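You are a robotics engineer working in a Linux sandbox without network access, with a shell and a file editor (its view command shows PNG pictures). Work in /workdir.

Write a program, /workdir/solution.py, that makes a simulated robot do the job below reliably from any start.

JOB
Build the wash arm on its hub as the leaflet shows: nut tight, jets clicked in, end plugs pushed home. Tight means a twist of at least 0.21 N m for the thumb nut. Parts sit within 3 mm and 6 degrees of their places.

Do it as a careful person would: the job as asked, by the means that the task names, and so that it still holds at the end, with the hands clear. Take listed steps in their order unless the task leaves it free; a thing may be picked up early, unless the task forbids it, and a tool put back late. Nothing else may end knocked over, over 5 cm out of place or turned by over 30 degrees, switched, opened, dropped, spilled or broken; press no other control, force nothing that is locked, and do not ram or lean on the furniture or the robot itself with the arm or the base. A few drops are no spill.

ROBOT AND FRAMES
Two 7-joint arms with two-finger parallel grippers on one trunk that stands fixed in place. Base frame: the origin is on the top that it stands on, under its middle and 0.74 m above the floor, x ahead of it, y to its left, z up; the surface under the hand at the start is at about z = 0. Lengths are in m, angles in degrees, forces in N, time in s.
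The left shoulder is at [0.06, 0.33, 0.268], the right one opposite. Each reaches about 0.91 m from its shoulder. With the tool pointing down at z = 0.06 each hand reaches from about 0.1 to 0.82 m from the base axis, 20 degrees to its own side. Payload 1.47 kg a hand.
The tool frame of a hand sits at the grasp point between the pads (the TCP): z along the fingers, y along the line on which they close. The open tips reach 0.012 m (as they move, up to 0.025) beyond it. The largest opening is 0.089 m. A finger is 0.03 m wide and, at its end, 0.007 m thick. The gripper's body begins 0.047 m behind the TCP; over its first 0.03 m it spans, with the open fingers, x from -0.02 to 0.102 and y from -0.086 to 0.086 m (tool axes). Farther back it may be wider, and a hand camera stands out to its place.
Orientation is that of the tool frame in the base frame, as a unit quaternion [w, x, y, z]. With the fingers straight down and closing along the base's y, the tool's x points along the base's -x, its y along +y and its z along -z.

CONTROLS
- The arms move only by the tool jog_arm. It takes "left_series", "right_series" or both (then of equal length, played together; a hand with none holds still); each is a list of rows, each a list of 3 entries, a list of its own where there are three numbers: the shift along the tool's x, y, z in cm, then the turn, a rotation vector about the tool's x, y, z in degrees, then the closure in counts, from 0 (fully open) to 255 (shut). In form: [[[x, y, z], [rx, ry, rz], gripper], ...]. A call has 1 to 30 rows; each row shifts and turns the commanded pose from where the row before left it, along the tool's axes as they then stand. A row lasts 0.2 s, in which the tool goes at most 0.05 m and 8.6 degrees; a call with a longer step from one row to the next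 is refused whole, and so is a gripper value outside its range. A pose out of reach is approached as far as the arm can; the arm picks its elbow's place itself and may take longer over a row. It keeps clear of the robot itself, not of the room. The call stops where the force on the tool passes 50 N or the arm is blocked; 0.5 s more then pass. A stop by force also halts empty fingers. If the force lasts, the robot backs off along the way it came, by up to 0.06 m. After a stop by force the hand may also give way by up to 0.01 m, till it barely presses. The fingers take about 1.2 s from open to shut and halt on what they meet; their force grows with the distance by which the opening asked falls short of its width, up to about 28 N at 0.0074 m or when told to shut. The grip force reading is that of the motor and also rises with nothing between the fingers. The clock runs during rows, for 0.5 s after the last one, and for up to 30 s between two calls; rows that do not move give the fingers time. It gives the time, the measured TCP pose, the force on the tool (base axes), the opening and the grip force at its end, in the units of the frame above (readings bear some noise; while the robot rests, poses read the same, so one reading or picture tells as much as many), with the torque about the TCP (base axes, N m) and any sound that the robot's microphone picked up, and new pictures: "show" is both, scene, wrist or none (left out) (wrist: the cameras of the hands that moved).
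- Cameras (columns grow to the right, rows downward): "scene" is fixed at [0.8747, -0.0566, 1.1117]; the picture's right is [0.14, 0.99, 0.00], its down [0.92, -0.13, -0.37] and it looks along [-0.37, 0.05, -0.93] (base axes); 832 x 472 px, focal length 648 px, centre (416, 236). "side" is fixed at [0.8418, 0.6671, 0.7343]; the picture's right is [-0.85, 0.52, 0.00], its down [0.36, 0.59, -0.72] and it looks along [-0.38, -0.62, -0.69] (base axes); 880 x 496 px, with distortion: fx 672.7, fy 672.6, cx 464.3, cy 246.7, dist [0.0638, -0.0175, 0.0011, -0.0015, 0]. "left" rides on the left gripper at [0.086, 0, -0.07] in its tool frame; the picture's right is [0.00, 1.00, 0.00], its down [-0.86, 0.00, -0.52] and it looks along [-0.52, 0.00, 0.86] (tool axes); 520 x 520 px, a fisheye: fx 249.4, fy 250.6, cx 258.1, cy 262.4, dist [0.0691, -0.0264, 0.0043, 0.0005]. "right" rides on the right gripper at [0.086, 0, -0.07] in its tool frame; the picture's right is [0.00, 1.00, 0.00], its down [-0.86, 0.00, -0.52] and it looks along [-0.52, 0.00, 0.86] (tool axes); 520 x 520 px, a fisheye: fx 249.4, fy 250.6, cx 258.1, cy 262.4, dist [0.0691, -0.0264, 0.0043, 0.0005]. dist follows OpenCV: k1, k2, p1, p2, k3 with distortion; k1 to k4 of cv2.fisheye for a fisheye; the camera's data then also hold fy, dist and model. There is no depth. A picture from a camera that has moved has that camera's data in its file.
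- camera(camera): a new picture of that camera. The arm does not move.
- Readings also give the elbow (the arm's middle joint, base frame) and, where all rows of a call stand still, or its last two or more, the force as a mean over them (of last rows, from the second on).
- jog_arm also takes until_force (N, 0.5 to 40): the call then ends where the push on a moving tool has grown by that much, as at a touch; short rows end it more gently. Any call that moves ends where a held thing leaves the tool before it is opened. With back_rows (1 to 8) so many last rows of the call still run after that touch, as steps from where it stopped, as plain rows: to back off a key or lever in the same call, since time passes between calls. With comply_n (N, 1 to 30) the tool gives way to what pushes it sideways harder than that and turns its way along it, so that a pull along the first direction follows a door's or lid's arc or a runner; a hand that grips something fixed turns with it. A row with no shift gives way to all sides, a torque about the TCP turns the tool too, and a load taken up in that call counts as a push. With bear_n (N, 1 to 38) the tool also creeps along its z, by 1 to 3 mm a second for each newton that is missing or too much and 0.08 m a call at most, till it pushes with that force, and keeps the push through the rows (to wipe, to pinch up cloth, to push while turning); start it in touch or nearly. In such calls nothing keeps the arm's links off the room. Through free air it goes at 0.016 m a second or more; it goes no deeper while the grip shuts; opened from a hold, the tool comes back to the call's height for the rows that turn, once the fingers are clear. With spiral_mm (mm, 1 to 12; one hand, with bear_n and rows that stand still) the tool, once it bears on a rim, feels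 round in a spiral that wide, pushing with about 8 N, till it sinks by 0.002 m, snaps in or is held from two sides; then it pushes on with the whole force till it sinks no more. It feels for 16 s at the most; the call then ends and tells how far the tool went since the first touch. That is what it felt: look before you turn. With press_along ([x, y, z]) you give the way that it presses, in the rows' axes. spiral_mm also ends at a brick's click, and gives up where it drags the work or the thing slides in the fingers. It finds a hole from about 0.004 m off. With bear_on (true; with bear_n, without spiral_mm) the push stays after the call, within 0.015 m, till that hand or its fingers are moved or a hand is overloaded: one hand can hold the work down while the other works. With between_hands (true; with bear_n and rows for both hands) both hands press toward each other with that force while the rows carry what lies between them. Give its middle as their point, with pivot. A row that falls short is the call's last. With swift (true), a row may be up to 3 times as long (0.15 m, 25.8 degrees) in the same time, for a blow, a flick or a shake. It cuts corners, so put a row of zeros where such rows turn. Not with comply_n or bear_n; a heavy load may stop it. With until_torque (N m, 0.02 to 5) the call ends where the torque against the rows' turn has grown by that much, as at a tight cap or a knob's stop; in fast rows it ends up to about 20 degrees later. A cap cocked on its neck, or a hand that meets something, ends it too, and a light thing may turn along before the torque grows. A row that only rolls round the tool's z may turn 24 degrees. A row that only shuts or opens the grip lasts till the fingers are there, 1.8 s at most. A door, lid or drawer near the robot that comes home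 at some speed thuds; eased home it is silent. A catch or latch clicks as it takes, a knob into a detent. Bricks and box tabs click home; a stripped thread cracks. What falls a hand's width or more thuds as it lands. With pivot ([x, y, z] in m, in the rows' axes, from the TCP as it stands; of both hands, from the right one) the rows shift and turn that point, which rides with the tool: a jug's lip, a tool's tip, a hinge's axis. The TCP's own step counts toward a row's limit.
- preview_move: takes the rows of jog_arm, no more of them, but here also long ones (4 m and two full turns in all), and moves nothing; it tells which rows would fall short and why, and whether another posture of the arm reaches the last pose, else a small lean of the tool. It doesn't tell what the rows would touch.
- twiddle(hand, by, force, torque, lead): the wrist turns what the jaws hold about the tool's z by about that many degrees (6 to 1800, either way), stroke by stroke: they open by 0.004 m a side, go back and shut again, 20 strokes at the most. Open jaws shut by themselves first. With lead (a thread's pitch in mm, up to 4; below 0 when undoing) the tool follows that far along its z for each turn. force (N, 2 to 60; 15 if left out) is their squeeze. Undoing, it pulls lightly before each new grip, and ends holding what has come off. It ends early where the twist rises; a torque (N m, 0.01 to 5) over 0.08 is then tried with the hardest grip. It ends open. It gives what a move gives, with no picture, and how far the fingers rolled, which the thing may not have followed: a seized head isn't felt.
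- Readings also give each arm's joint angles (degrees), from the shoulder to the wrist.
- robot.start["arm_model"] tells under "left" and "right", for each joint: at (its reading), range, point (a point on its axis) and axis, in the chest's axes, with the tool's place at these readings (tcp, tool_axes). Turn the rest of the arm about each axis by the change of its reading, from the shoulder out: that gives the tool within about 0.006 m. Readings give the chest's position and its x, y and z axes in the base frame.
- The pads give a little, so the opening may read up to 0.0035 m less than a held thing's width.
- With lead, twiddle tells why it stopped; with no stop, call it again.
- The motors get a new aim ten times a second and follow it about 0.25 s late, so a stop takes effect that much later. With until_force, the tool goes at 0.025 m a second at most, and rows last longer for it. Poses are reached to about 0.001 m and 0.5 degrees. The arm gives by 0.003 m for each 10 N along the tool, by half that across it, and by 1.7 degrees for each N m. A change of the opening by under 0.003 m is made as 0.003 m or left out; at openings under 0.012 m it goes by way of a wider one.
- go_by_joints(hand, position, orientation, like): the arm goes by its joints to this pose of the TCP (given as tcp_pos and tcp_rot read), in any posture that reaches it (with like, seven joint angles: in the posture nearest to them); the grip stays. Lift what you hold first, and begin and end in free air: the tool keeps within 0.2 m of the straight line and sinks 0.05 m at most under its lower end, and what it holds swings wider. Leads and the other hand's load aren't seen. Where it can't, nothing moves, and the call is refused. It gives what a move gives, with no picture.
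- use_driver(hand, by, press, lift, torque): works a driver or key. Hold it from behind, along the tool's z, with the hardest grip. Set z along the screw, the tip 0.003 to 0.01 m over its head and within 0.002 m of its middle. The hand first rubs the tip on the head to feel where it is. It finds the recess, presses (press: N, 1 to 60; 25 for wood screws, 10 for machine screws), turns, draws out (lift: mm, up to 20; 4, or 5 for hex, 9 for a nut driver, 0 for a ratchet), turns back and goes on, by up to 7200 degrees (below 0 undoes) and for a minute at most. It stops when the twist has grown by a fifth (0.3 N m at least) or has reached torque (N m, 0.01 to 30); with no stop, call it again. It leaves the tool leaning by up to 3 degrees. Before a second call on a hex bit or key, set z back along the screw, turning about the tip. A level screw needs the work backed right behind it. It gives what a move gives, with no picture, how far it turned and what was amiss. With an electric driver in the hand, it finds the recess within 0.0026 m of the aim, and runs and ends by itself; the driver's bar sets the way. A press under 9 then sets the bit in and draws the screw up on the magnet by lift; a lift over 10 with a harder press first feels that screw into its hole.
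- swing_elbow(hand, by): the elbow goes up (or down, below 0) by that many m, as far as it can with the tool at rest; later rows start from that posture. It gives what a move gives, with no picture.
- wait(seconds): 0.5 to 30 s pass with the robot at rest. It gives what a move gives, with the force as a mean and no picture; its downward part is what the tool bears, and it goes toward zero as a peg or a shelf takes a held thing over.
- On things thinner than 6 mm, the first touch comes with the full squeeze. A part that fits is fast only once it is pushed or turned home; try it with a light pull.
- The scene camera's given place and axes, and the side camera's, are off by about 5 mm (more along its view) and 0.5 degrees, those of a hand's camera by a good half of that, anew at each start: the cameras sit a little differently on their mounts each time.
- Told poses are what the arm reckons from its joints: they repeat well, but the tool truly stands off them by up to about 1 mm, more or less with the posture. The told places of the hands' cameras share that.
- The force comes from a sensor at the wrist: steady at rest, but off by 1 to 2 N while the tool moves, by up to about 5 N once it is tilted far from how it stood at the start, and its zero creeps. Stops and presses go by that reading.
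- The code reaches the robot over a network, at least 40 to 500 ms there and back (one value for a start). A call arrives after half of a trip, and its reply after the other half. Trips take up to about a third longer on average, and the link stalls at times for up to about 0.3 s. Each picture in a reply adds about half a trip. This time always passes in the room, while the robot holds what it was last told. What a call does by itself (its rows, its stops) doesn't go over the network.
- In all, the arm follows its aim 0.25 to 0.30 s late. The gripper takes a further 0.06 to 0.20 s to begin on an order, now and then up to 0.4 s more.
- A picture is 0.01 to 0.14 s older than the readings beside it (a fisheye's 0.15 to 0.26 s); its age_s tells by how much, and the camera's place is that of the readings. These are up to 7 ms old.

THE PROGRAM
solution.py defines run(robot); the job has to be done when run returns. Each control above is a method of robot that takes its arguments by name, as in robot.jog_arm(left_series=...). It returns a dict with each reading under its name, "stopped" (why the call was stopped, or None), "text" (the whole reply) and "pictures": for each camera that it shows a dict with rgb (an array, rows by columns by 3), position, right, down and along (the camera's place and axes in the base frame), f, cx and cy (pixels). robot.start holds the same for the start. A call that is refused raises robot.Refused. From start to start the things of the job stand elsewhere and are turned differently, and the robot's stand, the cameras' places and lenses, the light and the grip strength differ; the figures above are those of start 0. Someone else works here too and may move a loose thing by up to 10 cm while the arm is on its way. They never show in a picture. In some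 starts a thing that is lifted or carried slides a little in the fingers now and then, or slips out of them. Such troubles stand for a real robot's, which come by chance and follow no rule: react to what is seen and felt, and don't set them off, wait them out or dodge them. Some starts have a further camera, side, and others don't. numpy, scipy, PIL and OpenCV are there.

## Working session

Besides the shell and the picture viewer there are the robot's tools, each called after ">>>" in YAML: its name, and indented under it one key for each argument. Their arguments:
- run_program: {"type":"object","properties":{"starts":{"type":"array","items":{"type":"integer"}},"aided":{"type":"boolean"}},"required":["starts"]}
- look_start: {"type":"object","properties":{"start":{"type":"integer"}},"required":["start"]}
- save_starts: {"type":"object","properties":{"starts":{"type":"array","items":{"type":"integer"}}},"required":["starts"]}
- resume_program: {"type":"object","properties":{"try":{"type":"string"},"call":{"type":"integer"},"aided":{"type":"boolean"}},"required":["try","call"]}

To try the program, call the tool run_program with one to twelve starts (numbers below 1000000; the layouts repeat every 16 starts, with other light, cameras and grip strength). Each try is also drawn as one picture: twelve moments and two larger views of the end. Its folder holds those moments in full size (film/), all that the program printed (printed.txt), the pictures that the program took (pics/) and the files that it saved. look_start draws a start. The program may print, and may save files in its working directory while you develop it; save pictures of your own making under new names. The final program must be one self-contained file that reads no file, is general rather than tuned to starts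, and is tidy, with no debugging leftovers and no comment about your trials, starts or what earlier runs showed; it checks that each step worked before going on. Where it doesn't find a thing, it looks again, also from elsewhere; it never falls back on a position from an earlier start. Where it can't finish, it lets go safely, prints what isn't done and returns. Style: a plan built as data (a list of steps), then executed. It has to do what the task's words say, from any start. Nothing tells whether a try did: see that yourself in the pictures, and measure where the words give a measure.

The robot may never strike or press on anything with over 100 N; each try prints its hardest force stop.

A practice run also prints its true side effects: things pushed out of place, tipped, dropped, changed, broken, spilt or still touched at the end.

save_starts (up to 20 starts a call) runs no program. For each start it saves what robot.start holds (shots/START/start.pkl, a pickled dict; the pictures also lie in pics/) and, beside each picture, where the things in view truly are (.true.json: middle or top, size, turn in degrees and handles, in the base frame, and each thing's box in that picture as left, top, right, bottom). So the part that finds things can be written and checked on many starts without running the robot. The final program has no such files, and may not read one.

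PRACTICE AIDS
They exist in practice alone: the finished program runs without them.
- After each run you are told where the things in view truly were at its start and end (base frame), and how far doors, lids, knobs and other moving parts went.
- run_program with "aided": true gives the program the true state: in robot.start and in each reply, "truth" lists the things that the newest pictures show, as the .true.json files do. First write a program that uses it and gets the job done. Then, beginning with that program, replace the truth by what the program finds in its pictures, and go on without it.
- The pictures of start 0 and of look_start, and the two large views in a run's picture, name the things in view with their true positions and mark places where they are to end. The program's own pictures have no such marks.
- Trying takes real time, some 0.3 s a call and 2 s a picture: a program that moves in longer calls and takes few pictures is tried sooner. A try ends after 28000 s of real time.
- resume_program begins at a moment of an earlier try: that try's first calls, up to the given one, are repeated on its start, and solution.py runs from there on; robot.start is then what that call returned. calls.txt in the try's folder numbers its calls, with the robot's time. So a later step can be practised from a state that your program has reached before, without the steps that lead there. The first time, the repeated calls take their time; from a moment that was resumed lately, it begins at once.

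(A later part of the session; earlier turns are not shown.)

```bash
cd /workdir; cat src/40_finding.py src/50_kinematics.py
```

```text
# ---------------------------------------------------------------- finding things

VIVID = ("spacer", "board", "rest") + JETS
FIXED = 1e-5
LEVEL_SLACK = [5 * MM, 5 * MM, FIXED, FIXED, FIXED, 0.05]
RESTING_SLACK = [3 * MM, 3 * MM, 0.2 * MM, FIXED, FIXED, 0.2]
FREE_SLACK = [3 * MM, 3 * MM, 0.6 * MM, 0.2, 0.2, 0.2]
WIDE_REACHES = (12, 8, 5, 3, 2, 1.5)


class Chart:
    """What a view shows round a point, laid out on the level plane through that point."""

    def __init__(self, view, kind, centre, half_size, cell):
        self.view, self.eye, self.cell = view, view.eye, cell
        count = int(half_size / cell)
        self.corner = centre - count * cell * (X + Y)
        rows, columns = np.indices((2 * count + 1,) * 2)[..., None] * cell
        pixels = view.project(self.corner + columns * X + rows * Y)
        self.usable = sample(view.usable, pixels)
        tones = sample(view.tones(kind), pixels)
        tones[..., :3] += 1.5 * (tones[..., :3] - tones[..., :3].mean(-1, keepdims=True))
        down, right = np.gradient(tones, axis=(0, 1))
        moments = np.dstack([(right ** 2 - down ** 2).sum(-1), 2 * (right * down).sum(-1)])
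        direction = cv2.GaussianBlur(moments / (length(moments)[..., None] + (0.022 if kind in SMALL_PARTS else 0.008) ** 2), (0, 0), 0.8)
        likeness = sample(view.likeness(kind), pixels) - 0.5
        self.layers = (np.dstack([direction, likeness]) * self.usable[..., None]).astype(np.float32)

    def cells(self, points):
        rays = points - self.eye
        on_plane = self.eye + rays * (self.corner[2] - self.eye[2]) / rays[..., 2:]
        return (on_plane - self.corner)[..., :2] / self.cell

    def template(self, thing):
        """Weights for the layers that favour the thing's edges and colour, and their first cell."""
        hulls = [self.cells(hull) for hull in thing.hulls()]
        first = np.floor(np.vstack(hulls).min(0)) - 5
        body = np.zeros(np.ceil(np.vstack(hulls).max(0) + 6 - first).astype(int)[::-1], np.float32)
        for hull in hulls:
            cv2.fillConvexPoly(body, cv2.convexHull(np.round(16 * (hull - first)).astype(np.int32)), 1, shift=4)
        halo = cv2.dilate(body, np.ones((7, 7))) - body
        body = cv2.blur(body, (3, 3)) ** 2 * body
        points, tangents = thing.edges(self.eye)
        cells = self.cells(points)
        right, down = unit(self.cells(points + 0.1 * MM * tangents) - cells).T
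        direction = np.zeros(body.shape + (2,))
        np.add.at(direction, tuple(np.round(cells - first).astype(int).T[::-1]),
                  np.c_[down ** 2 - right ** 2, -2 * right * down] / len(cells))
        colour = (body / body.sum() - halo / halo.sum()) * (1.2 if thing.kind in VIVID else 0.4)
        return np.dstack([direction / 2, colour]).astype(np.float32), first

    def match(self, thing, offsets):
        """How well the thing suits the picture when it is shifted by each of the offsets."""
        weights, first = self.template(thing)
        rows, columns = weights.shape[:2]
        padded = cv2.copyMakeBorder(self.layers, rows // 2, rows // 2, columns // 2, columns // 2, cv2.BORDER_CONSTANT)
        scores = cv2.matchTemplate(padded, weights, cv2.TM_CCORR)
        places = first + (columns // 2, rows // 2) + self.cells(thing.place + offsets) - self.cells(thing.place)
        return sample(scores, places[None])[0]


def grid(half_size, step):
    line = np.arange(-int(half_size / step), int(half_size / step) + 1) * step
    return np.array([(x, y, 0) for x in line for y in line])


def ground(points, supports, inset=0.0):
    """The height of the table, or of what lies flat on it, under each point."""
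    height = np.zeros(np.shape(points)[:-1])
    for support in supports:
        within = support.distance(points * (1, 1, 0) + (support.place[2] + 5 * MM) * Z) < -inset
        height = np.maximum(height, within * TOPS[support.kind])
    return height


def settled(thing, offsets, supports):
    """The level offsets, each with the rise or fall that brings the thing to rest there."""
    if thing.kind not in SMALL_PARTS:
        return offsets
    points = np.vstack([hull[::1 + len(hull) // 16] for hull in thing.hulls()]) + offsets[:, None]
    floor = ground(points, supports, inset=2.5 * MM)
    rise = (floor - points[..., 2]).max(1)
    if thing.shape is JET and tilt(thing.pose) < 1:
        rise -= JET_STEM * (floor.min(1) == TOPS["board"])
    return offsets + rise[:, None] * Z


def fit(thing, views, slack, blockers=(), reaches=(4, 3, 2, 1.5), focus=None):
    """The thing moved, within slack, until its edges lie on those in the views, above all near the focus."""
    start, images = thing.pose, [view.tones(thing.kind) for view in views]
    for reach in reaches:
        slopes, offsets, weights, shares = [], [], [], []
        for view, image in zip(views, images):
            points, tangents = thing.edges(view.eye)
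            shown = view.sees(points)
            for blocker in blockers:
                shown &= ~blocker.hides(points + 2 * MM * unit(view.eye - points), view.eye)
            if shown.sum() < 5:
                continue
            points, tangents = points[shown], tangents[shown]
            pixels, normals, share = view.normals(points, tangents)
            if focus is not None:
                share = share / (1 + (length(points - focus) / 0.04) ** 2)
            offset, clearness = seek_edges(image, pixels, normals, reach)
            pull = np.stack([((view.project(points + 1e-5 * axis) - pixels) * normals).sum(-1) / 1e-5 for axis in (X, Y, Z)], -1)
            slopes.append(np.c_[pull, np.cross(points - thing.place, pull)])
            offsets.append(offset)
            weights.append(clearness * share)
            shares.append(share)
        if not slopes:
            return Thing(thing.kind, start, 0.0, thing.shape)
        slopes, offsets, weights, shares = map(np.concatenate, (slopes, offsets, weights, shares))
        twist = solve_twist(slopes, offsets, weights, twist_between(start, thing.pose), slack, reach / 1.5)
        thing = thing.at(nudged(thing.pose, twist))
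    thing.score = weights @ np.exp(-(offsets - slopes @ twist) ** 2) / shares.sum()
    return thing


def attitudes(kind):
    """The ways in which a thing of this kind may be turned where it lies."""
    def round_about(first, step, period=360):
        return [turn(Z, yaw) @ first for yaw in np.arange(0, period, step)]

    if kind == "plug":
        return ([pose for angle in (60, 90, 120) for pose in round_about(turn(Y, angle), 15)]
                + round_about(turn(X, 90), 15) + round_about(turn(Y, 180), 15, 180))
    if kind in SMALL_PARTS:
        tilts = {"ring": (15, 35, 60, 85), "spacer": (15, 35, 60, 85), "nut": (18, 42, 65, 90, 120, 150)}.get(kind, (65, 90))
        upright = [np.eye(4)] if kind in ("ring", "spacer") else [np.eye(4), turn(Y, 180)]
        return upright + [pose for angle in tilts for pose in round_about(turn(Y, angle), 20 if 40 < angle < 140 else 36)]
    if kind == "leaflet":
        return round_about(turn(Z, -45) @ turn(Y, 60), 3, 90)
    return [np.eye(4)] if kind == "hub" else round_about(turn(Z, -90), 3, 180)


def charts_of(thing, spread, views):
    """Charts for those of the views that show the square round a thing from above."""
    kind, near, radius = thing.kind, thing.place, thing.shape.radius
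    views = [view for view in views if view.sees(near + grid(spread, spread)).any() and unit(view.eye - near)[2] > 0.4]
    pixel = min((length(view.eye - near) / view.focal[0] for view in views), default=0)
    cell = max(0.7 * MM if kind in SMALL_PARTS else radius / 60, 0.9 * pixel)
    return [Chart(view, kind, near, spread + 1.3 * radius + 0.01, cell) for view in views]


def rated(guess, charts, slack, blockers=()):
    """The guess fitted to the charts' views, with a score for its edges and its colour."""
    found = fit(guess, [chart.view for chart in charts], slack, blockers)
    found.score += sum(chart.match(found, np.zeros((1, 3)))[0] / len(charts) for chart in charts)
    return found


def search(kind, near, spread, views, supports=(), shape=None):
    """The best match for a thing of this kind within a square round a point."""
    sought = Thing(kind, flat(near), shape=shape)
    charts = charts_of(sought, spread, views)
    if not charts:
        return sought
    offsets = grid(spread, 1.5 * charts[0].cell)
    guesses = []
    for attitude in attitudes(kind):
        guess = sought.at(frame(attitude, near))
        shifts = settled(guess, offsets, supports)
        scores = np.mean([chart.match(guess, shifts) for chart in charts], axis=0)
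        guesses.append(Thing(kind, moved(guess.pose, shifts[scores.argmax()]), scores.max(), shape))
    guesses.sort(key=lambda guess: -guess.score)
    if kind not in SMALL_PARTS:
        return rated(guesses[0], charts, LEVEL_SLACK)
    fits = [rated(guess, charts, FREE_SLACK, supports) for guess in guesses[:5]]
    fits += [rated(guess, charts, RESTING_SLACK, supports) for guess in list(filter(lies_square, guesses))[:3]]
    for found in fits:
        afloat = abs(settled(found, np.zeros((1, 3)), supports)[0, 2])
        found.score -= 0.15 * ramp(afloat, 1.5 * MM, 5 * MM) + 0.1 * (not lies_square(found) or tilt(found.pose) > 170)
    return best(fits)


def lies_square(thing):
    return abs(wrap(tilt(thing.pose), 90)) < 0.1


def best(things):
    return max(things, key=lambda thing: thing.score)


def spots(kind, centre, half_size, views, count, taken):
    """The likeliest places for a small part in a square of the table, where no other thing is."""
    offsets = grid(half_size, 4 * MM)
    side = round(len(offsets) ** 0.5)
    heat, seen = 0, 0.7
    for view in views:
        chart = Chart(view, kind, centre, half_size + 0.03, 2 * MM)
        below = Thing(kind, flat(level(view.eye) + centre * Z))
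        scores = chart.match(below, offsets + centre - below.place).reshape(side, side)
        weight = view.sees(centre + offsets) * unit(view.eye - centre - offsets)[:, 2] ** 2
        heat, seen = heat + weight * cv2.dilate(scores, np.ones((3, 3))).ravel(), seen + weight
    heat = heat / seen
    for thing in taken:
        heat[thing.distance(centre + offsets + 6 * MM * Z) < 8 * MM] = -np.inf
    places = []
    for _ in range(count):
        places.append(centre + offsets[heat.argmax()])
        heat[length(centre + offsets - places[-1]) < 1.2 * SHAPES[kind].radius] = -np.inf
    return places


def find_parts(counts, centre, half_size, views, known):
    """The small parts in a square of the table, beside what is known: as many as counted, if they show."""
    supports = [thing for thing in known if thing.kind in TOPS]
    parts = []
    for kind in filter(counts.get, SMALL_PARTS):
        taken = [thing for thing in known + parts if thing.kind not in ("board", "rest")]
        candidates = []
        for spot in spots(kind, level(centre) + 16 * MM * Z, half_size, views, counts[kind] + (2 if kind in VIVID else 8), taken):
            steepest = sorted((view for view in views if view.sees(spot)), key=lambda view: -unit(view.eye - spot)[2])
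            candidates.append(search(kind, spot, 0.012, steepest[:3], supports))
            if len(distinct([found for found in candidates if is_sure(found, 0.25)], taken)) == counts[kind]:
                break
        parts += distinct(filter(is_sure, candidates), taken)[:counts[kind]]
    return parts


def distinct(candidates, taken):
    """The candidates, the best first, without those that overlap a better one or a thing already taken."""
    kept = []
    for found in sorted(candidates, key=lambda found: -found.score):
        if clearance([found], taken + kept) > -3 * MM and all(length(found.place - other.place) > 8 * MM for other in taken + kept):
            kept.append(found)
    return kept


LEAST_SCORE = {"ring": 1.1, "spacer": 1.25, "nut": 0.85, "plug": 0.8, "red jet": 1.35, "blue jet": 1.35,
               "hub": 0.6, "rotor": 0.6, "arm": 0.8, "board": 1.3, "rest": 1.3, "tray": 1.0, "leaflet": 0.55}


def is_sure(thing, margin=0.0):
    return thing.score > LEAST_SCORE[thing.kind] + margin


# ---------------------------------------------------------------- an arm's joints

class Linkage:
    """The kinematics of one arm. Postures are arrays of seven joint angles in radians."""

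    def __init__(self, start, side):
        model = start["arm_model"][side]
        chest = frame(np.transpose(start["chest axes"]), start["chest position"])
        self.rest = np.radians(model["at"])
        self.points = apply(chest, model["point"])
        self.axes = unit(np.array(model["axis"]) @ chest[:3, :3].T)
        self.tool = chest @ frame(Rotation.from_matrix(np.transpose(model["tool_axes"])).as_matrix(), model["tcp"])
        self.lower, self.upper = np.radians(np.add(model["range"], (8, -8))).T
        self.lower[3] = np.radians(40)
        self.shoulder = self.points[0]

    def forward(self, postures):
        """For each posture the tool's pose, and a point and an axis of each joint."""
        carried = np.tile(np.eye(4), (len(postures), 1, 1))
        points, axes = [], []
        for angle, point, axis in zip((postures - self.rest).T, self.points, self.axes):
            points.append(carried[:, :3, :3] @ point + origin(carried))
            axes.append(carried[:, :3, :3] @ axis)
            joint = np.tile(np.eye(4), (len(postures), 1, 1))
            joint[:, :3, :3] = Rotation.from_rotvec(angle[:, None] * axis).as_matrix()
            joint[:, :3, 3] = point - joint[:, :3, :3] @ point
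            carried = carried @ joint
        return carried @ self.tool, np.stack(points, 1), np.stack(axes, 1)

    def solve(self, pose, postures, ease=0.0, rounds=6):
        """Each posture led to the pose, easing back to its third joint's angle; and which of them got there."""
        relaxed = postures * np.eye(7)[2]
        for remaining in reversed(range(rounds)):
            tools, points, axes = self.forward(postures)
            spin = Rotation.from_matrix(pose[:3, :3] @ tools[:, :3, :3].transpose(0, 2, 1)).as_rotvec()
            error = np.c_[origin(pose) - origin(tools), 0.2 * spin]
            slopes = np.concatenate([np.cross(axes, origin(tools)[:, None] - points), 0.2 * axes], -1)
            drift = ease * (remaining > 5) * (relaxed - postures) * (0, 0, 1, 0, 0.05, 0, 0.03)
            wanted = error - np.einsum("nji,nj->ni", slopes, drift)
            gram = slopes.transpose(0, 2, 1) @ slopes + 1e-4 * np.eye(6)
            step = drift + (slopes @ np.linalg.solve(gram, wanted[..., None]))[..., 0]
            step /= np.maximum(1, np.abs(step).max(1, keepdims=True) / 0.5)
            postures = np.clip(postures + step, self.lower, self.upper)
        return postures, length(error) < 0.5 * MM

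    def postures(self, pose):
        """The distinct postures that reach a pose."""
        if length(apply(pose, -0.247 * Z) - self.shoulder) > 0.72:
            return np.zeros((0, 7))
        swing = heading(apply(pose, -0.247 * Z) - self.shoulder) * self.axes[0, 2]
        wrists = ((0, 70), (0, -50), (90, 80), (-90, 80), (90, -60), (-90, -60))
        seeds = [(swing + swivel, 10, -swivel, 80, *wrist, spin)
                 for swivel, wrist, spin in product((0, 30, 55), wrists, (-110, 0, 110))]
        postures, reached = self.solve(pose, np.radians(seeds), ease=0.3, rounds=28)
        postures = postures[reached]
        return postures[np.unique(np.round(4 * postures), axis=0, return_index=True)[1]]

    def strain(self, postures):
        """Grows as the elbow swivels and as joints near the ends of their travel."""
        travel = (2 * postures - self.lower - self.upper) / (self.upper - self.lower)
        return (travel ** 4).sum(-1) + 0.3 * np.abs(postures[..., 2])

    def balls(self, postures):
        """Centres of balls of LINK_RADIUS that hold the links from the upper arm to the wrist."""
        _, points, axes = self.forward(postures)
        shoulder, _, bend, elbow, wrist, _, flange = points.transpose(1, 0, 2)
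        forearm = wrist + 0.7 * axes[:, 4] * ((elbow - wrist) * axes[:, 4]).sum(-1, keepdims=True)
        balls = [*np.linspace(shoulder, bend, 6)[3:], elbow, *np.linspace(forearm, wrist, 5), flange]
        balls += [points[:, joint] + side * bulge * axes[:, joint] for joint, bulge in ((3, 0.06), (5, 0.035)) for side in (-1, 1)]
        return np.stack(balls, 1)

    def shoulder_balls(self, postures):
        """The same for the bulge on the inner side of the shoulder."""
        _, _, axes = self.forward(postures)
        return np.stack([self.shoulder + 0.072 * self.axes[0, 2] * axes[:, 1] + rise * axes[:, 2] for rise in (0, 0.04, 0.08)], 1)


LINK_RADIUS = 0.06


def downward(place, yaw, pitch=0.0):
    """A tool pose with the fingers down and the camera toward yaw; pitch lifts the camera's side."""
    return flat(place, yaw) @ turn(X, 180) @ turn(Y, pitch)
```

```bash
cd /workdir; cat src/60_hand.py src/70_bench.py
```

```text
# ---------------------------------------------------------------- moving a hand

STIFFNESS = 2200.0
FIRMEST_PUSH = 41.0


class Setback(Exception):
    """Something did not go as planned; looking again and trying anew may mend it."""


class Lost(Setback):
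    """One of the large things is not where it was believed to be."""


class Hand:
    """One arm with its gripper and camera. Both hands share the newest readings.

    aim: the commanded pose; load: the part held, in the tool frame; route: the route that it is on.
    """

    def __init__(self, robot, readings, side):
        self.robot, self.readings, self.side = robot, readings, side
        self.linkage = Linkage(robot.start, side)
        self.mount = NOMINAL_MOUNT
        self.closure = 0
        self.picture = self.load = self.route = self.taking_route = None
        self.aim = self.pose

    @property
    def pose(self):
        quaternion = np.roll(self.readings[self.side + "_tcp_rot"], -1)
        return frame(Rotation.from_quat(quaternion).as_matrix(), self.readings[self.side + "_tcp_pos"])

    @property
    def posture(self):
        return np.radians(self.readings[self.side + "_joint angles"])

    @property
    def force(self):
        return np.array(self.readings[self.side + "_force"])

    @property
    def opening(self):
        return self.readings[self.side + "_grip_width"]

    def call(self, control, end=None, may_stop=False, **arguments):
        try:
            reply = getattr(self.robot, control)(**arguments)
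        except self.robot.Refused as refusal:
            raise Setback(str(refusal)) from refusal
        self.readings.update(reply)
        self.aim = self.pose if reply["stopped"] or end is None else end
        if self.load and self.opening < 5 * MM:
            kind, self.load = self.load.kind, None
            raise Setback(f"the {kind} slipped out of the fingers")
        if reply["stopped"] and not may_stop:
            raise Setback(reply["stopped"])
        return reply

    def series(self, poses):
        """The argument of jog_arm that leads this hand through the poses."""
        steps = [inverse(start) @ end for start, end in zip([self.aim] + poses, poses)]
        turns = [Rotation.from_matrix(step[:3, :3]).as_rotvec(degrees=True) for step in steps]
        return {self.side + "_series": [[(100 * origin(step)).tolist(), rotation.tolist(), self.closure]
                                        for step, rotation in zip(steps, turns)]}

    def jog(self, poses, **options):
        if len(poses) > 30:
            self.jog(poses[:-30])
        return self.call("jog_arm", poses[-1], **self.series(poses[-30:]), **options)

    def move(self, target, step=0.025, **options):
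        return self.jog(between(self.aim, target, step, 8), **options)

    def trim(self):
        """In free air, brings the record of the commanded pose to within the arm's play of the true one."""
        play = np.repeat([0.55 * MM, 0.005], 3)
        self.aim = nudged(self.pose, np.clip(twist_between(self.pose, self.aim), -play, play))

    def snapped(self, places):
        """The nearest places that the tool can take: it moves by whole millimetres."""
        return origin(self.pose) + np.round((places - origin(self.pose)) / MM) * MM

    def feel(self, target, force):
        """Moves gently toward the target until a push of that force, and gives how far it stays short."""
        self.move(target, max(4 * MM, apart(self.aim, target)[0] / 28), until_force=force, may_stop=True)
        return apart(self.pose, target)[0]

    def steady_force(self):
        self.jog([self.aim] * 2)
        return self.force

    def open_to(self, opening):
        self.load = None
        closure = int(np.clip(round(255 * (1 - opening / FULL_OPENING)), 0, 255))
        if closure != self.closure:
            self.closure = closure
            self.jog([self.aim])

    def go_by_joints(self, posture):
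        pose = self.linkage.forward(posture[None])[0][0]
        self.call("go_by_joints", pose, hand=self.side, position=origin(pose).tolist(), like=np.degrees(posture).tolist(),
                  orientation=np.roll(Rotation.from_matrix(pose[:3, :3]).as_quat(), 1).tolist())

    def look(self, target):
        """Moves to the target and gives the view from there, without the gripper and its load."""
        self.picture = self.jog(between(self.aim, target, 0.025, 8) + [target] * 2, show="wrist")["pictures"][self.side]
        self.trim()
        view = View(self.picture)
        axes = Rotation.from_matrix(view.pose[:3, :3] @ NOMINAL_MOUNT[:3, :3].T).as_matrix()
        tool = frame(axes, origin(self.pose))
        view.pose = tool @ self.mount
        view.mask(hull for thing in gripper(tool, self.opening)[:1] + carried(tool, self.load) for hull in thing.hulls())
        return view


def carried(tool, load):
    return [load.at(tool @ load.pose)] if load else []


def step_together(hands, targets):
    """Moves one hand or both by one short step."""
    series = {name: rows for hand, target in zip(hands, targets) for name, rows in hand.series([target]).items()}
    reply = hands[0].call("jog_arm", may_stop=True, **series)
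    for hand, target in zip(hands, targets):
        hand.aim = hand.pose if reply["stopped"] else target
    return reply


def press(hands, directions, unloaded, stroke):
    """Raises the hands' pushes evenly until a snap or the firmest push, and eases off again.

    The hands give way sideways. unloaded holds their force readings in free air, and stroke is the
    most that they may travel between them. Gives whether a snap was heard, and their travel.
    """
    directions, starts = np.array(directions), np.array([origin(hand.pose) for hand in hands])
    snapped, firm, travel = False, 0, 0.0
    for _ in range(60):
        forces = np.array([hand.force for hand in hands]) - unloaded
        push = -np.sum(forces * directions) / len(hands)
        firm += push > FIRMEST_PUSH - 2
        if snapped or firm == 2 or travel > stroke:
            break
        errors = min(push + 7, FIRMEST_PUSH) * directions + forces
        steps = unit(errors) * np.minimum(length(errors) / STIFFNESS, 3.5 * MM)[:, None]
        snapped = "snap" in step_together(hands, [moved(hand.aim, step) for hand, step in zip(hands, steps)])["text"]
        travel = np.sum(([origin(hand.pose) for hand in hands] - starts) * directions)
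    step_together(hands, [hand.pose for hand in hands])
    if not snapped and not firm:
        raise Setback("the push met no firm stop")
    return snapped, travel


# ---------------------------------------------------------------- what is where

@dataclass(eq=False)
class Seat:
    """A part's place in the hub's frame, whose x axis runs along the wash arm.

    The part goes in against the z axis of the pose. Counted back from there, it is clear of
    everything at `free`, meets the close fit at `mouth`, and rests at `loose` until forced home.
    """
    name: str
    kind: str
    pose: np.ndarray
    free: float
    mouth: float
    loose: float = 0.0


RING = Seat("bearing ring", "ring", shift(z=0.0345), 0.063, 0.042)
ARM = Seat("wash arm", "arm", shift(z=0.055), 0.054, 0.033)
SPACER = Seat("brass spacer", "spacer", shift(z=0.076), 0.021, 0.021)
NUT = Seat("thumb nut", "nut", shift(z=0.0885), 0.013, 0.013, 0.0075)
SIDES = {"first": 1, "second": -1}
JET_SEATS = [Seat(f"{hole} jet on the {side} side", kind, shift(SIDES[side] * radius, 0, 0.069), 0.008, 0.008, 0.001)
             for hole, kind, radius in (("inner", "blue jet", 0.048), ("middle", "blue jet", 0.089), ("outer", "red jet", 0.130))
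             for side in SIDES]
PLUG_SEATS = [Seat(f"{side} end plug", "plug", shift(sign * 0.164, 0, 0.055) @ turn(Y, sign * 90), 0.027, 0.027, 0.002)
              for side, sign in SIDES.items()]
SEATS = [RING, ARM, SPACER, NUT] + JET_SEATS + PLUG_SEATS

PARKED = np.radians([25, -20, 0, 75, -90, 88, 0])
TABLE = Thing("table", np.eye(4))


class Bench:
    """What the robot knows: the hub, the things that lie about, and how far from home each fitted part is."""

    def __init__(self, robot):
        readings = dict(robot.start)
        self.robot = robot
        self.hands = [Hand(robot, readings, side) for side in ("left", "right")]
        self.hub = None
        self.things = []
        self.short = {}
        self.last_seen = {}
        self.failed_routes = []
        self.surveys = 0

    def other(self, hand):
        return self.hands[hand is self.hands[0]]

    def known(self, *kinds):
        return [thing for thing in self.things if thing.kind in kinds]

    def missing(self):
        """How many parts of each kind are neither fitted nor known to lie somewhere."""
        wanted = Counter(seat.kind for seat in SEATS if seat not in self.short)
        return wanted - Counter(thing.kind for thing in self.things)

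    def seated(self, seat):
        return Thing(seat.kind, self.hub.pose @ seat.pose @ shift(z=self.short.get(seat, seat.loose)))

    def assembly(self, without=None):
        return [self.hub] + [self.seated(seat) for seat in self.short if seat is not without] if self.hub else []

    def work(self):
        """The hub with all that is fitted, as one thing: the rotor, once the wash arm is on."""
        parts = [part.at(inverse(self.hub.pose) @ part.pose) for part in self.assembly()]
        return Thing("rotor" if ARM in self.short else "hub", self.hub.pose, shape=Group(parts))

    def supports(self):
        return self.known(*TOPS) + [self.hub]

    def surroundings(self, without=None):
        return [Thing(thing.kind, thing.pose, shape=KEEP_OUT.get(thing.kind)) for thing in self.things if thing is not without]

    def obstacles(self, without=None):
        """All that a hand must keep off, without the given part or seat."""
        return [TABLE] + self.surroundings(without) + self.assembly(without)

    def robot_parts(self, other, posture):
        """The feet of both arms, and the other hand's arm in the given posture."""
        feet = [level(arm.linkage.shoulder) + height * Z for arm in self.hands for height in (0.05, 0.12, 0.19, 0.26)]
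        links = [Thing("link", flat(centre)) for centre in [*feet, *other.linkage.balls(posture[None])[0]]]
        return links + gripper(other.linkage.forward(posture[None])[0][0], other.opening)

    def swung(self, degrees):
        """The bench as it would be with the wash arm turned on its hub."""
        bench = copy(self)
        bench.hub = self.hub.at(self.hub.pose @ turn(Z, degrees))
        return bench
```

```bash
cd /workdir; cat src/75_planning.py
```

```text
# ---------------------------------------------------------------- planning grips and ways

LEAST_GAP = 0.8 * MM
BODY_GAP = 8 * MM
CARRY_HEIGHT = 0.115
LONGEST_DROP = 0.012

# The band along a part's axis that the pads may take and half its thickness across (mm), and the
# angles between the fingers and that axis with which the part can be seated.
GRIPS = {
    "ring": (-4.5, 4.5, 11, (0,)),
    "spacer": (-4, 4, 11, (0,)),
    "nut": (-2.5, 8.5, 11, (0, 30, 60, 90)),
    "arm": (-8, 16, 11, (0,)),
    "plug": (7, 21, 10.5, (90, -90, 60, -60)),
    **dict.fromkeys(JETS, (-3, 6, 8, (0, 90, 84))),
}
ANY_LEAN = (0, 90, -90, 30, -30, 60, -60, 120, -120, 150, -150, 180)


@dataclass(eq=False)
class Route:
    """How a hand gets to a tool pose: by its joints to a lookout, then to a hover pose, then straight in."""
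    tool: np.ndarray
    back: np.ndarray
    width: float
    opening: float
    load: Thing
    cost: float
    hand: Hand = None
    lookout: np.ndarray = None
    posture: np.ndarray = None
    end_posture: np.ndarray = None

    @property
    def hover(self):
        return moved(self.tool, self.back)

    def resembles(self, other):
        return other is not None and self.hand is other.hand and all(apart(self.hover, other.hover) < (0.025, 17))


def cheapest(routes):
    return min(filter(None, routes), key=lambda route: route.cost, default=None)


def rise_needed(tool, opening, load):
    """How far a hand must rise to travel over the things on the table."""
    return CARRY_HEIGHT - min(thing.points()[:, 2].min() for thing in gripper(tool, opening) + carried(tool, load))


def free_way(obstacles, tool, back, width, load=None):
    """The straight way in to a tool pose, with the fingers as wide as there is room for; else None."""
    def gap(share, opening):
        return clearance(gripper(moved(tool, share * back), opening)[:1], obstacles, 4 * MM)

    if tool[2, 2] > 0.05 or gap(0, width) < LEAST_GAP or clearance(gripper(tool, width)[1:], obstacles, 0.01) < BODY_GAP:
        return None
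    ways = []
    for play in (7 * MM, 4 * MM, 2 * MM) if width else (0,):
        opening = width + 2 * play
        room = min(gap(share, opening) for share in (0.1, 0.4, 1)) if gap(0, opening) > LEAST_GAP else 0
        if room > LEAST_GAP:
            ways.append(Route(tool, back, width, opening, load, 0.3 * (4 - min(room, play or room) / MM)))
        if room > 3 * MM:
            break
    return cheapest(ways)


def link_gap(balls, obstacles):
    return np.min([obstacle.distance(balls).min(-1) for obstacle in obstacles], axis=0) - LINK_RADIUS


def follow(bench, way, obstacles, roll):
    """The way with the best lookout and postures for its hand, which also has to roll at its end; else None."""
    hand, linkage = way.hand, way.hand.linkage

    def trails_along(trails, start, end, jump=0.5):
        for pose in between(start, end, 0.05, 25):
            if len(trails):
                postures, reached = linkage.solve(pose, trails[:, -1])
                reached &= np.abs(postures - trails[:, -1])[:, :6].max(1) < jump
                trails = np.concatenate([trails, postures[:, None]], 1)[reached]
        return trails

    rolled = way.tool @ turn(Z, roll)
    trails = linkage.postures(rolled)[:, None]
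    trails = trails_along(trails_along(trails, rolled, way.tool, 0.2), way.tool, way.hover)
    rise = max(0.05, rise_needed(way.hover, way.opening, way.load))
    routes = []
    for side, inward in ((1, 1), (-1, 1), (0, 0)):
        lookout = moved(way.hover, 0.05 * level(side * way.tool[:3, 1] - inward * way.tool[:3, 0]) + rise * Z)
        whole = trails_along(trails, way.hover, lookout)
        if not len(whole) or clearance(gripper(lookout, way.opening) + carried(lookout, way.load), obstacles) < 0.015:
            continue
        postures = whole.reshape(-1, 7)
        gaps = link_gap(linkage.balls(postures), obstacles)
        rubbing = ramp(link_gap(linkage.shoulder_balls(postures), [TABLE] + bench.known("leaflet")), 0.005, -0.05)
        costs = np.where(gaps < 0.005, np.inf, linkage.strain(postures) + ramp(gaps, 0.03, 0) + 4 * rubbing)
        costs = costs.reshape(len(whole), -1).max(1) + 0.25 * np.abs(whole[:, -1] - hand.posture).max(1) + (side == 0)
        if costs.min() < np.inf:
            trail = whole[costs.argmin()]
            routes.append(replace(way, cost=way.cost + costs.min(), lookout=lookout, posture=trail[-1], end_posture=trail[0]))
    return cheapest(routes)


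def reach(bench, hand, ways, beside=None, roll=0.0):
    """The best route for a hand along one of the ways; it keeps to the route that it is on, if it can."""
    other = bench.other(hand)
    robot_parts = bench.robot_parts(other, beside.end_posture if beside else other.posture if other.route else PARKED)
    obstacles = bench.obstacles() + robot_parts
    ways = [replace(way, hand=hand) for way in ways if way and clearance(gripper(way.tool, way.opening), robot_parts) > 0.02]
    for way in ways:
        way.cost += sum(way.resembles(failed) for failed in bench.failed_routes) - 2 * way.resembles(hand.route)
    route = None
    for way in sorted(ways, key=lambda way: way.cost):
        if not route or way.cost + 0.4 < route.cost:
            route = cheapest([route, follow(bench, way, obstacles, roll)])
    return route


def alike(kind, pose, step=20):
    """The poses in which a part of this kind looks the same."""
    return [pose @ turn(Z, spin) for spin in range(0, 360, 180 if kind in ("plug", "arm") else step)]


def tidied(part):
    """The part's pose without the small errors of a fit; for a round part with its y axis level."""
    pose = part.pose @ turn(X, 180) if part.kind in ("ring", "spacer") and tilt(part.pose) > 90 else part.pose
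    if part.kind == "arm":
        return pose
    lean = wrap(tilt(pose), 90)
    square = flat(part.place, heading(pose[:3, 2]) * (6 < tilt(pose) < 174)) @ turn(Y, tilt(pose) - lean * (abs(lean) <= 6))
    spin = heading((inverse(square) @ pose)[:3, 0]) * (part.kind == "plug")
    return square @ turn(Z, spin - wrap(spin, 90) * (abs(wrap(spin, 90)) < 6))


def holds(kind, leans):
    """Poses of the finger tips in a part's own frame, the surest grips first."""
    low, high, thickness, _ = GRIPS[kind]
    band = np.linspace(low - high, high - low, 9) / 2
    for lean in leans:
        sine, cosine = np.sin(np.radians(lean)), np.cos(np.radians(lean))
        deepest = (band[-1] - 1.4) * abs(cosine) + (thickness - 1.4) * abs(sine)
        options = []
        for aside, bite in product((0, -5, 5, -9, 9, -11.3), deepest * np.array((1, 0.6, 0.3) if lean else (1,))):
            cover = ramp(np.minimum(15 - np.abs(aside + band * sine), bite + band * cosine), -1, 3).mean()
            tips = downward((low + high) / 2 * MM * Z, 0, lean) @ shift(-aside * MM, 0, bite * MM)
            options += [(cover + 0.01 * (bite - abs(aside)), tips)] * int(cover > 0.6)
        yield from (tips for _, tips in sorted(options, key=lambda option: -option[0]))


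def grip_way(obstacles, part, tips):
    """The way to take a part between the fingers, with their tips at the given pose."""
    across = apply(inverse(tips), part.points())[:, 1]
    width = np.ptp(across)
    tool = tips @ shift(0, across.min() + width / 2, -tip_reach(width))
    return free_way(obstacles, tool, -0.035 * tool[:3, 2], width)


def square_grips(bench, part, tip_poses, quarter=0):
    """For each way of holding the part squarely, the free ways to take it so."""
    obstacles, part = bench.obstacles(part), part.at(tidied(part))
    for tips in tip_poses:
        poses = [pose for pose in alike(part.kind, part.pose @ turn(Z, quarter)) if abs(pose[2, 1]) < 0.6]
        ways = filter(None, (grip_way(obstacles, part, pose @ tips) for pose in poses))
        yield [replace(way, cost=way.cost + 4 * abs(way.tool[2, 1])) for way in ways]


def rough_grips(bench, part):
    """The free ways to pinch a part from above, however it lies: good enough to move it clear."""
    obstacles, part = bench.obstacles(part), part.at(tidied(part))
    depth = max(part.place[2] - 6 * MM, ground(part.place, bench.supports()) + 1.5 * MM)
    for aside in (0, 6, -6, 10, -10, 13, -13):
        tips = [downward(level(part.place) + depth * Z, yaw) @ shift(aside * MM) for yaw in range(0, 360, 15)]
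        ways = filter(None, (grip_way(obstacles, part, pose) for pose in tips))
        yield [replace(way, cost=way.cost + way.width / 0.01) for way in ways]


def plan_transfer(bench, part, grips, onward):
    """The route to take a part in the first of the grips for which onward(hand, load) finds a route too."""
    for ways in filter(None, grips):
        routes = []
        for hand in sorted(bench.hands, key=lambda hand: not hand.route):
            further = onward(hand, part.at(inverse(ways[0].tool) @ tidied(part)))
            route = further and reach(bench, hand, ways)
            if route and route.resembles(hand.route):
                return route
            routes.append(route and replace(route, cost=route.cost + further.cost))
        if any(routes):
            return cheapest(routes)
    return None


def seat_poses(bench, seat):
    """The poses in which a part may rest in its seat; the wash arm may point anywhere."""
    return alike("hub" if seat is ARM else seat.kind, bench.seated(seat).pose, 15 if seat.kind in JETS else 20)


def plan_seating(bench, hand, load, seat, short=0.0):
    """The route that brings a held part to its seat, or to so far short of it."""
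    obstacles, ways = bench.obstacles(), []
    for pose in seat_poses(bench, seat):
        tool = pose @ shift(z=short) @ inverse(load.pose)
        if clearance([load.at(pose)], [thing for thing in bench.surroundings() if thing.kind in KEEP_OUT]) > 5 * MM:
            ways.append(free_way(obstacles, tool, (seat.free - seat.loose - short + 0.012) * pose[:3, 2], load_width(load), load))
    route = reach(bench, hand, ways)
    if route and seat in PLUG_SEATS and not plan_end_push(bench, bench.other(hand), opposite(seat), route):
        return None
    return route


def load_width(load):
    return np.ptp(load.points()[:, 1])


def opposite(seat):
    return PLUG_SEATS[seat is PLUG_SEATS[0]]


def seating_holds(kind):
    """The holds that leave a part free to go into its seat."""
    low, _, _, leans = GRIPS[kind]
    corners = [FINGER_HALF_WIDTH * X, -FINGER_HALF_WIDTH * X]
    return [tips for tips in holds(kind, leans) if apply(tips, corners)[:, 2].min() > (low - 8 * (kind == "nut")) * MM]


def lies_handily(bench, part):
    """Whether a hand can take a part in a hold that suits its seat, wherever that is."""
    return any(reach(bench, hand, ways) for ways in square_grips(bench, part, seating_holds(part.kind)) for hand in bench.hands)


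def plan_fetch(bench, part, seat):
    """The route to take a part so that the same hand can seat it."""
    return plan_transfer(bench, part, square_grips(bench, part, seating_holds(part.kind)),
                         lambda hand, load: plan_seating(bench, hand, load, seat))


def free_spots(bench, near):
    """The roomiest places on the table between the large things, the nearer the better."""
    outline = np.vstack([thing.points() for thing in bench.known("board", "rest", "tray") + [bench.hub]])
    hull = cv2.convexHull(outline[:, :2].astype(np.float32))
    places = np.array([place for place in level(near) + grid(0.3, 0.02) if cv2.pointPolygonTest(hull, place[:2], True) > 0.04])
    things = bench.things + bench.assembly()
    room = np.min([thing.distance(places + height * Z) for thing in things for height in (0.005, 0.055)], axis=0)
    merit = np.minimum(room, 0.07) - 0.1 * length(places - level(near))
    for _ in range(3):
        spot = places[merit.argmax()]
        merit[length(places - spot) < 0.08] = -np.inf
        yield spot


def plan_laying(bench, hand, load, before):
    """The route to lay a held part on a free spot, more handily than it lay before."""
    obstacles = bench.obstacles()
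    for lean, spot in product(handier_tilts(before, load), free_spots(bench, before.place)):
        spin = heading(load.pose[1, :3]) - 90
        ways = []
        for yaw, half in product(range(0, 360, 30), (0, 180) if lean % 180 else (0,)):
            part = load.at(flat(spot, yaw) @ turn(Y, lean) @ turn(Z, half - spin))
            part = part.at(moved(part.pose, -part.points()[:, 2].min() * Z))
            tool = part.pose @ inverse(load.pose)
            drop = max(MM, 2 * MM - gripper(tool, load_width(load))[0].points()[:, 2].min())
            if drop < LONGEST_DROP and clearance([part], obstacles[1:]) > 0.01:
                ways.append(free_way(obstacles, moved(tool, drop * Z), 0.03 * Z, load_width(load), load))
        route = reach(bench, hand, ways)
        if route:
            return route
    return None


def handier_tilts(part, load):
    """The tilts at which to lay a part down so that it is easier to seat, the best first."""
    if part.kind == "plug":
        return (180,) if abs(load.pose[1, 0]) > 0.7 else (90,)
    return (90,) if part.kind in JETS else (0, 90) if tilt(tidied(part)) > 110 else (0,)


def plan_regrip(bench, part):
    """The route to take a part so that it can be laid down more handily."""
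    quarters = (0, 90) if part.kind == "plug" else (0,)
    grips = (ways for quarter in quarters for ways in square_grips(bench, part, holds(part.kind, ANY_LEAN), quarter))
    return plan_transfer(bench, part, grips, lambda hand, load: plan_laying(bench, hand, load, part))


def plan_setting_aside(bench, hand, load, near):
    """The route to set a held part on a free spot just as it is held, with the fingers down."""
    drop = max(load.points()[:, 2].max(), tip_reach(load_width(load)) + MM) + MM
    obstacles = bench.obstacles()
    for spot in free_spots(bench, near):
        tools = [downward(spot + drop * Z, yaw) for yaw in range(0, 360, 30)]
        route = reach(bench, hand, [free_way(obstacles, tool, 0.03 * Z, load_width(load), load) for tool in tools
                                    if clearance(carried(tool, load), obstacles[1:]) > 5 * MM])
        if route:
            return route
    return None


def plan_from_above(bench, tips, width, without=None, roll=0.0):
    """The route for either hand to a place for its finger tips, with the fingers down."""
    tools = [downward(tips + tip_reach(width) * Z, heading(bench.hub.pose[:3, 0]) + yaw) for yaw in range(0, 360, 180 if roll else 30)]
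    ways = [free_way(bench.obstacles(without), tool, (0.06 if roll else 0.025) * Z, width) for tool in tools]
    return cheapest(reach(bench, hand, ways, roll=roll) for hand in bench.hands)


def plan_swing(bench, degrees):
    """The route to take the wash arm by its boss and turn it, if nothing is in its way."""
    sweep = [bench.swung(angle).seated(seat) for angle in np.linspace(0, degrees, 24)[1:] for seat in [ARM] + PLUG_SEATS
             if seat in bench.short]
    if clearance(sweep, bench.known("leaflet") + [thing for thing in bench.surroundings() if thing.kind == "tray"]) < 5 * MM:
        return None
    return plan_from_above(bench, bench.seated(ARM).place - 6 * MM * Z, 0.042, ARM, -degrees)


def plan_end_push(bench, hand, seat, beside=None):
    """The route to set the shut fingers against one end of the wash arm, or against the plug in it."""
    pose = bench.seated(seat).pose
    outward = pose[:3, 2]
    face = apply(pose, 20.5 * MM * Z) if seat in bench.short else bench.seated(ARM).place + 0.17 * outward
    obstacles, ways = bench.obstacles(), []
    for side, slant in product((1, -1), (0, 20, 35, 50, 60, 70)):
        corner = downward(face + 2 * MM * outward - 8 * MM * (slant == 0) * Z, heading(-side * outward), side * slant)
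        way = free_way(obstacles, corner @ shift(-side * FINGER_HALF_WIDTH, 0, -tip_reach(0)), 0.025 * outward, 0)
        ways.append(way and replace(way, cost=slant / 40))
    return reach(bench, hand, ways, beside)


def plan_both_pushes(bench):
    """The route for one hand against the first plug, such that the other hand gets to the second."""
    routes = [plan_end_push(bench, hand, PLUG_SEATS[0]) for hand in bench.hands]
    pairs = [(route, plan_end_push(bench, bench.other(route.hand), PLUG_SEATS[1], route)) for route in routes if route]
    return cheapest(replace(route, cost=route.cost + other.cost) for route, other in pairs if other)


def plan_joint_path(bench, hand, goal):
    """Postures that lead a hand to the goal posture clear of everything, leaning back where it has to."""
    obstacles = bench.obstacles() + bench.robot_parts(bench.other(hand), bench.other(hand).posture)

    def gap(posture):
        tool = hand.linkage.forward(posture[None])[0][0]
        return min(clearance(gripper(tool, hand.opening) + carried(tool, hand.load), obstacles, 0.015),
                   link_gap(hand.linkage.balls(posture[None]), obstacles)[0] + 0.005)

    def spaced(first, last, degrees):
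        return np.linspace(first, last, int(np.degrees(np.abs((last - first) * (1, 1, 1, 1, 0.6, 0.6, 0.3)).max()) / degrees) + 2)[1:]

    start = hand.posture
    needed = min(gap(start), gap(goal)) - 4 * MM
    lifts = [np.radians(degrees) * np.array([0, -1, 0, -0.5, 0, 1.5, 0]) for degrees in (6, 12, 24)]
    detours = [[]] + [vias for lift in lifts for vias in ([(start + goal) / 2 + lift], [start + lift, goal + lift])] + [[PARKED]]
    for vias in detours + [[start + lifts[1], PARKED, goal + lifts[1]]]:
        corners = [start, *(np.clip(via, hand.linkage.lower, hand.linkage.upper) for via in vias), goal]
        legs = list(zip(corners, corners[1:]))
        if all(gap(posture) > needed for leg in legs for posture in spaced(*leg, 2.5)):
            return [posture for leg in legs for posture in spaced(*leg, 70)]
    raise Setback(f"the {hand.side} hand has no free way")
```

```bash
cd /workdir; cat src/80_looking.py
```

```text
# ---------------------------------------------------------------- getting about

def leave(hand):
    """Draws a hand back along its route and lifts it to travelling height."""
    route, hand.route = hand.route, None
    poses = []
    if route:
        remaining = (origin(route.hover) - origin(hand.aim)) @ unit(route.back)
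        poses += between(hand.aim, moved(hand.aim, remaining * unit(route.back)), 0.012, 8) * int(remaining > MM)
    last = ([hand.aim] + poses)[-1]
    rise = rise_needed(last, hand.opening, hand.load)
    poses += between(last, moved(last, rise * Z), 0.025, 8) * int(rise > 3 * MM)
    if poses:
        hand.jog(poses)


def go(bench, hand, posture):
    leave(hand)
    if np.abs(posture - hand.posture).max() > 0.1:
        for waypoint in plan_joint_path(bench, hand, posture):
            hand.go_by_joints(waypoint)


def park(bench):
    for hand in bench.hands:
        go(bench, hand, PARKED)


def start_on(bench, route):
    """Brings a hand to the lookout of a route; the other hand makes way unless it is at work."""
    hand, other = route.hand, bench.other(route.hand)
    if not other.route:
        go(bench, other, PARKED)
    leave(hand)
    if not hand.load:
        hand.open_to(route.opening)
    go(bench, hand, route.posture)
    hand.route = route
    return hand


def approach(bench, plan, refresh):
    """Brings a hand to the hover pose of a planned route, looking and planning anew on the way."""
    def planned():
        route = plan()
        if not route:
            raise Setback("no hand can get there")
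        return route

    route = planned()
    for _ in range(4):
        hand, views = start_on(bench, route), []
        for stage in ("lookout", "hover"):
            views.append(hand.look(getattr(route, stage)))
            refresh(hand, views)
            route = planned()
            if not route.resembles(hand.route):
                break
            hand.route = route
        else:
            if not hand.load:
                hand.open_to(route.opening)
            hand.move(route.hover)
            if any(apart(hand.pose, route.hover) > (3 * MM, 2)):
                raise Setback("the arm fell short of its pose")
            return hand
        leave(hand)
    raise Setback("things do not stay where they were seen")


# ---------------------------------------------------------------- keeping track of things

# The height of each large thing's origin, and the middles of the strips of the table where it may stand.
LARGE_THINGS = {"leaflet": (0.136, (0.2,)), "tray": (0, (0.25,)), "board": (0, (0.35, 0.6)), "rest": (0, (0.35, 0.6)),
                "hub": (0, (0.35, 0.6)), "arm": (0.025, (0.35, 0.6))}
GOOD_FIT, LEAST_FIT = 0.5, 0.3


def look_round(hand):
    """Views from high over the table, with the camera on three sides; they also calibrate its mount."""
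    yaw = -22 * np.sign(hand.linkage.shoulder[1])
    place = level(hand.linkage.shoulder) + 0.38 * toward(yaw) + 0.38 * Z
    hand.open_to(FULL_OPENING)
    views, pictures = [], []
    for roll in (-60, 0, 60):
        postures = hand.linkage.postures(downward(place, yaw + roll))
        hand.go_by_joints(postures[hand.linkage.strain(postures).argmin()])
        views.append(hand.look(hand.aim))
        pictures.append(hand.picture)
    mount = calibrate_mount(pictures)[0]
    for view in views:
        view.pose = view.pose @ inverse(hand.mount) @ mount
    hand.mount = mount
    hand.go_by_joints(PARKED)
    return views


def get_ready(bench):
    for hand in sorted(bench.hands, key=lambda hand: hand.pose[1, 3] * hand.linkage.shoulder[1]):
        if hand.pose[2, 3] < 0.34:
            hand.move(moved(hand.aim, (0.34 - hand.pose[2, 3]) * Z))
        look_round(hand)


def search_table(kind, views):
    """The best match for a large thing anywhere on the table."""
    height, strips = LARGE_THINGS[kind]
    matches = []
    for y, x in product(sorted(np.arange(-0.875, 0.7, 0.25), key=abs), strips):
        matches.append(search(kind, np.array((x, y, height)), 0.13, views))
        if is_sure(matches[-1], 0.45):
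            break
    return best(matches)


def find_large_things(bench):
    """Finds the large things with one camera after another, beginning with another one each time."""
    def fixed_view(camera):
        return [View(bench.hands[0].call("camera", bench.hands[0].aim, camera=camera)["pictures"][camera])]

    park(bench)
    sources = [(fixed_view, "scene")] + [(look_round, hand) for hand in reversed(bench.hands)]
    sources += [(fixed_view, "side")] * ("side" in bench.robot.start["pictures"])
    first = bench.surveys % 3 == 2
    kinds = [kind for kind in LARGE_THINGS if kind != "arm" or ARM not in bench.short]
    found = {kind: Thing(kind, np.eye(4)) for kind in kinds}
    for take_views, source in sources[first:] + sources[:first]:
        views = take_views(source)
        for kind in kinds:
            if not is_sure(found[kind]):
                found[kind] = best([found[kind], search_table(kind, views)])
        if all(map(is_sure, found.values())):
            break
    unseen = [kind for kind in kinds if not is_sure(found[kind]) and kind in ("hub", "arm", "board")]
    if unseen:
        raise Setback("no camera shows the " + " or the ".join(unseen))
    hub = found.pop("hub")
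    bench.hub = hub.at(frame(bench.hub.pose if bench.hub else np.eye(4), hub.place))
    bench.things = list(found.values())


def views_of(bench, place, height=0.11):
    """Two views of a place on the table from a hand over it; none if it is out of reach."""
    tools = [downward(level(place) - 0.03 * toward(yaw) + height * Z, yaw) for yaw in range(0, 360, 45)]
    ways = [free_way(bench.obstacles(), tool, 0.03 * Z, FULL_OPENING - 14 * MM) for tool in tools]
    route = cheapest(reach(bench, hand, ways) for hand in bench.hands)
    if not route:
        return []
    hand = start_on(bench, route)
    views = [hand.look(route.lookout), hand.look(route.hover)]
    leave(hand)
    return views


def add_parts(bench, counts, centre, half_size, views):
    for view in views:
        view.mask(hull for part in bench.assembly()[1:] for hull in part.hulls())
    if views:
        bench.things += find_parts(counts, centre, half_size, views, bench.things + [bench.hub])


def refit_board(bench, views):
    board = bench.known("board")[0]
    found = fit(board, views, LEVEL_SLACK, reaches=WIDE_REACHES)
    if found.score > GOOD_FIT:
        board.pose = found.pose


def survey(bench):
    """Finds anew all that lies on the table."""
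    find_large_things(bench)
    bench.surveys += 1
    if bench.missing():
        board = bench.known("board")[0]
        views = [view for x in (-0.06, 0.06) for view in views_of(bench, apply(board.pose, x * X))]
        board.pose = search("board", board.place, 0.1, views).pose
        refit_board(bench, views)
        add_parts(bench, bench.missing(), board.place, 0.24, views)


def seek(bench, kind):
    """Looks for a part farther and farther from where one was last seen."""
    if kind == "arm":
        raise Lost("the wash arm has to be found again")
    board = bench.known("board")[0]
    near = bench.last_seen.get(kind, board.place)
    across = sorted((board.place[1], bench.hub.place[1]))
    places = [np.array((x, y, 0)) for x in (0.3, 0.45, 0.6) for y in np.arange(across[0] - 0.3, across[1] + 0.3, 0.18)]
    for place in [near] + sorted(places, key=lambda place: length(place - near)):
        add_parts(bench, bench.missing(), place, 0.15, views_of(bench, place, 0.13))
        if bench.known(kind):
            return bench.known(kind)
    raise Setback(f"no {kind} is to be seen")


def sight_part(bench, part, views):
    """Updates where a loose part lies, also if it has been moved some way."""
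    bench.last_seen[part.kind] = part.place
    if part.kind == "arm":
        guesses = [part, search("arm", part.place, 0.11, views)]
        found = best(fit(guess, views, [5 * MM, 5 * MM, MM] + [0.05] * 3, reaches=WIDE_REACHES) for guess in guesses)
        others = [found] * int(found.score > LEAST_FIT)
    else:
        found = search(part.kind, part.place, 0.012, views, bench.supports())
        known = [thing for thing in bench.things if thing is not part] + bench.assembly()
        others = [found] if is_sure(found) else find_parts({part.kind: 1}, part.place, 0.13, views, known)
    if not others:
        bench.things.remove(part)
        raise Setback(f"the {part.kind} is not where it was")
    part.pose, part.score = others[0].pose, others[0].score


def sight_hub(bench, views):
    """Updates the hub's place and the turn of the wash arm on it; a first view also shows if they were moved far."""
    work = bench.work()
    places, poses = [work.place], [work.pose]
    if len(views) == 1:
        places += [search("hub", work.place + (x, y, 0), 0.06, views).place for x, y in product((-0.055, 0.055), repeat=2)]
        poses += [search("arm", bench.seated(ARM).place, 0.11, views).pose] if ARM in bench.short else []
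    fits = [fit(work.at(frame(pose, place)), views, LEVEL_SLACK, reaches=WIDE_REACHES) for pose, place in product(poses, places)]
    fits[0].score += 0.03
    if best(fits).score < LEAST_FIT:
        raise Lost("the hub is not where it was")
    place_hub(bench, best(fits))


def place_hub(bench, found):
    yaw = heading(bench.hub.pose[:3, 0])
    swing = wrap(heading(found.pose[:3, 0]) - yaw, 180) * (found.kind != "hub")
    bench.hub = bench.hub.at(flat(level(found.place), yaw + swing))


def sight_seat(bench, seat, view):
    """Sharpens the hub's place by the edges near the mouth of a seat."""
    mouth = apply(bench.hub.pose @ seat.pose, (seat.mouth + SHAPES[seat.kind].points[:, 2].min()) * Z)
    place_hub(bench, fit(bench.work(), [view], LEVEL_SLACK, focus=mouth))


def sight_load(hand):
    """Updates how the held part sits in the fingers.

    One camera cannot tell its distance, so it is taken to have moved either across the fingers or down.
    """
    view, load = View(hand.picture, hand.mount), hand.load
    fingers = gripper(np.eye(4), hand.opening)[:1]
    turns = [FIXED, 0.02, 0.03 if load.kind == "arm" else FIXED]
    along = X if abs(load.pose[0, 2]) > 0.7 else Z
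    fits = []
    for way, distances, doubt in ((X + Z - along, (0, -3, 3), 0.0), (along, (-6, -3, 3, 6), 0.04)):
        for distance, lean in product(distances, (0, -10, 10)):
            guess = load.at(turned(moved(load.pose, distance * MM * way), Y, lean))
            fits.append(fit(guess, [view], [*(2 * MM * way + 0.1 * MM * Y + FIXED), *turns], fingers))
            step = hand.pose[:3, :3] @ (fits[-1].place - load.place)
            fits[-1].score -= doubt + 30 * length(step) + 25 * min(step[2], 0) + 0.006 * apart(fits[-1].pose, load.pose)[1]
    hand.load = best(fits)


def sits_in(bench, seat, views):
    part = bench.seated(seat)
    found = rated(part, charts_of(part, 5 * MM, views), [MM, MM, 0.3 * MM] + [0.01] * 3, bench.assembly(seat))
    return found.score > 0.7 * LEAST_SCORE[part.kind] and apart(found.pose, part.pose)[0] < 3.5 * MM


def confirm(bench, seat, views):
    """Makes sure that a part sits in its seat, with a second look if the first leaves a doubt."""
    if not sits_in(bench, seat, views):
        views = views_of(bench, bench.seated(seat).place, 0.13)
        sight_hub(bench, views)
        if not any(sits_in(bench, seat, [view]) for view in views):
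            bench.last_seen[seat.kind] = bench.seated(seat).place
            del bench.short[seat]
            raise Setback(f"the {seat.name} does not sit in its place")
```

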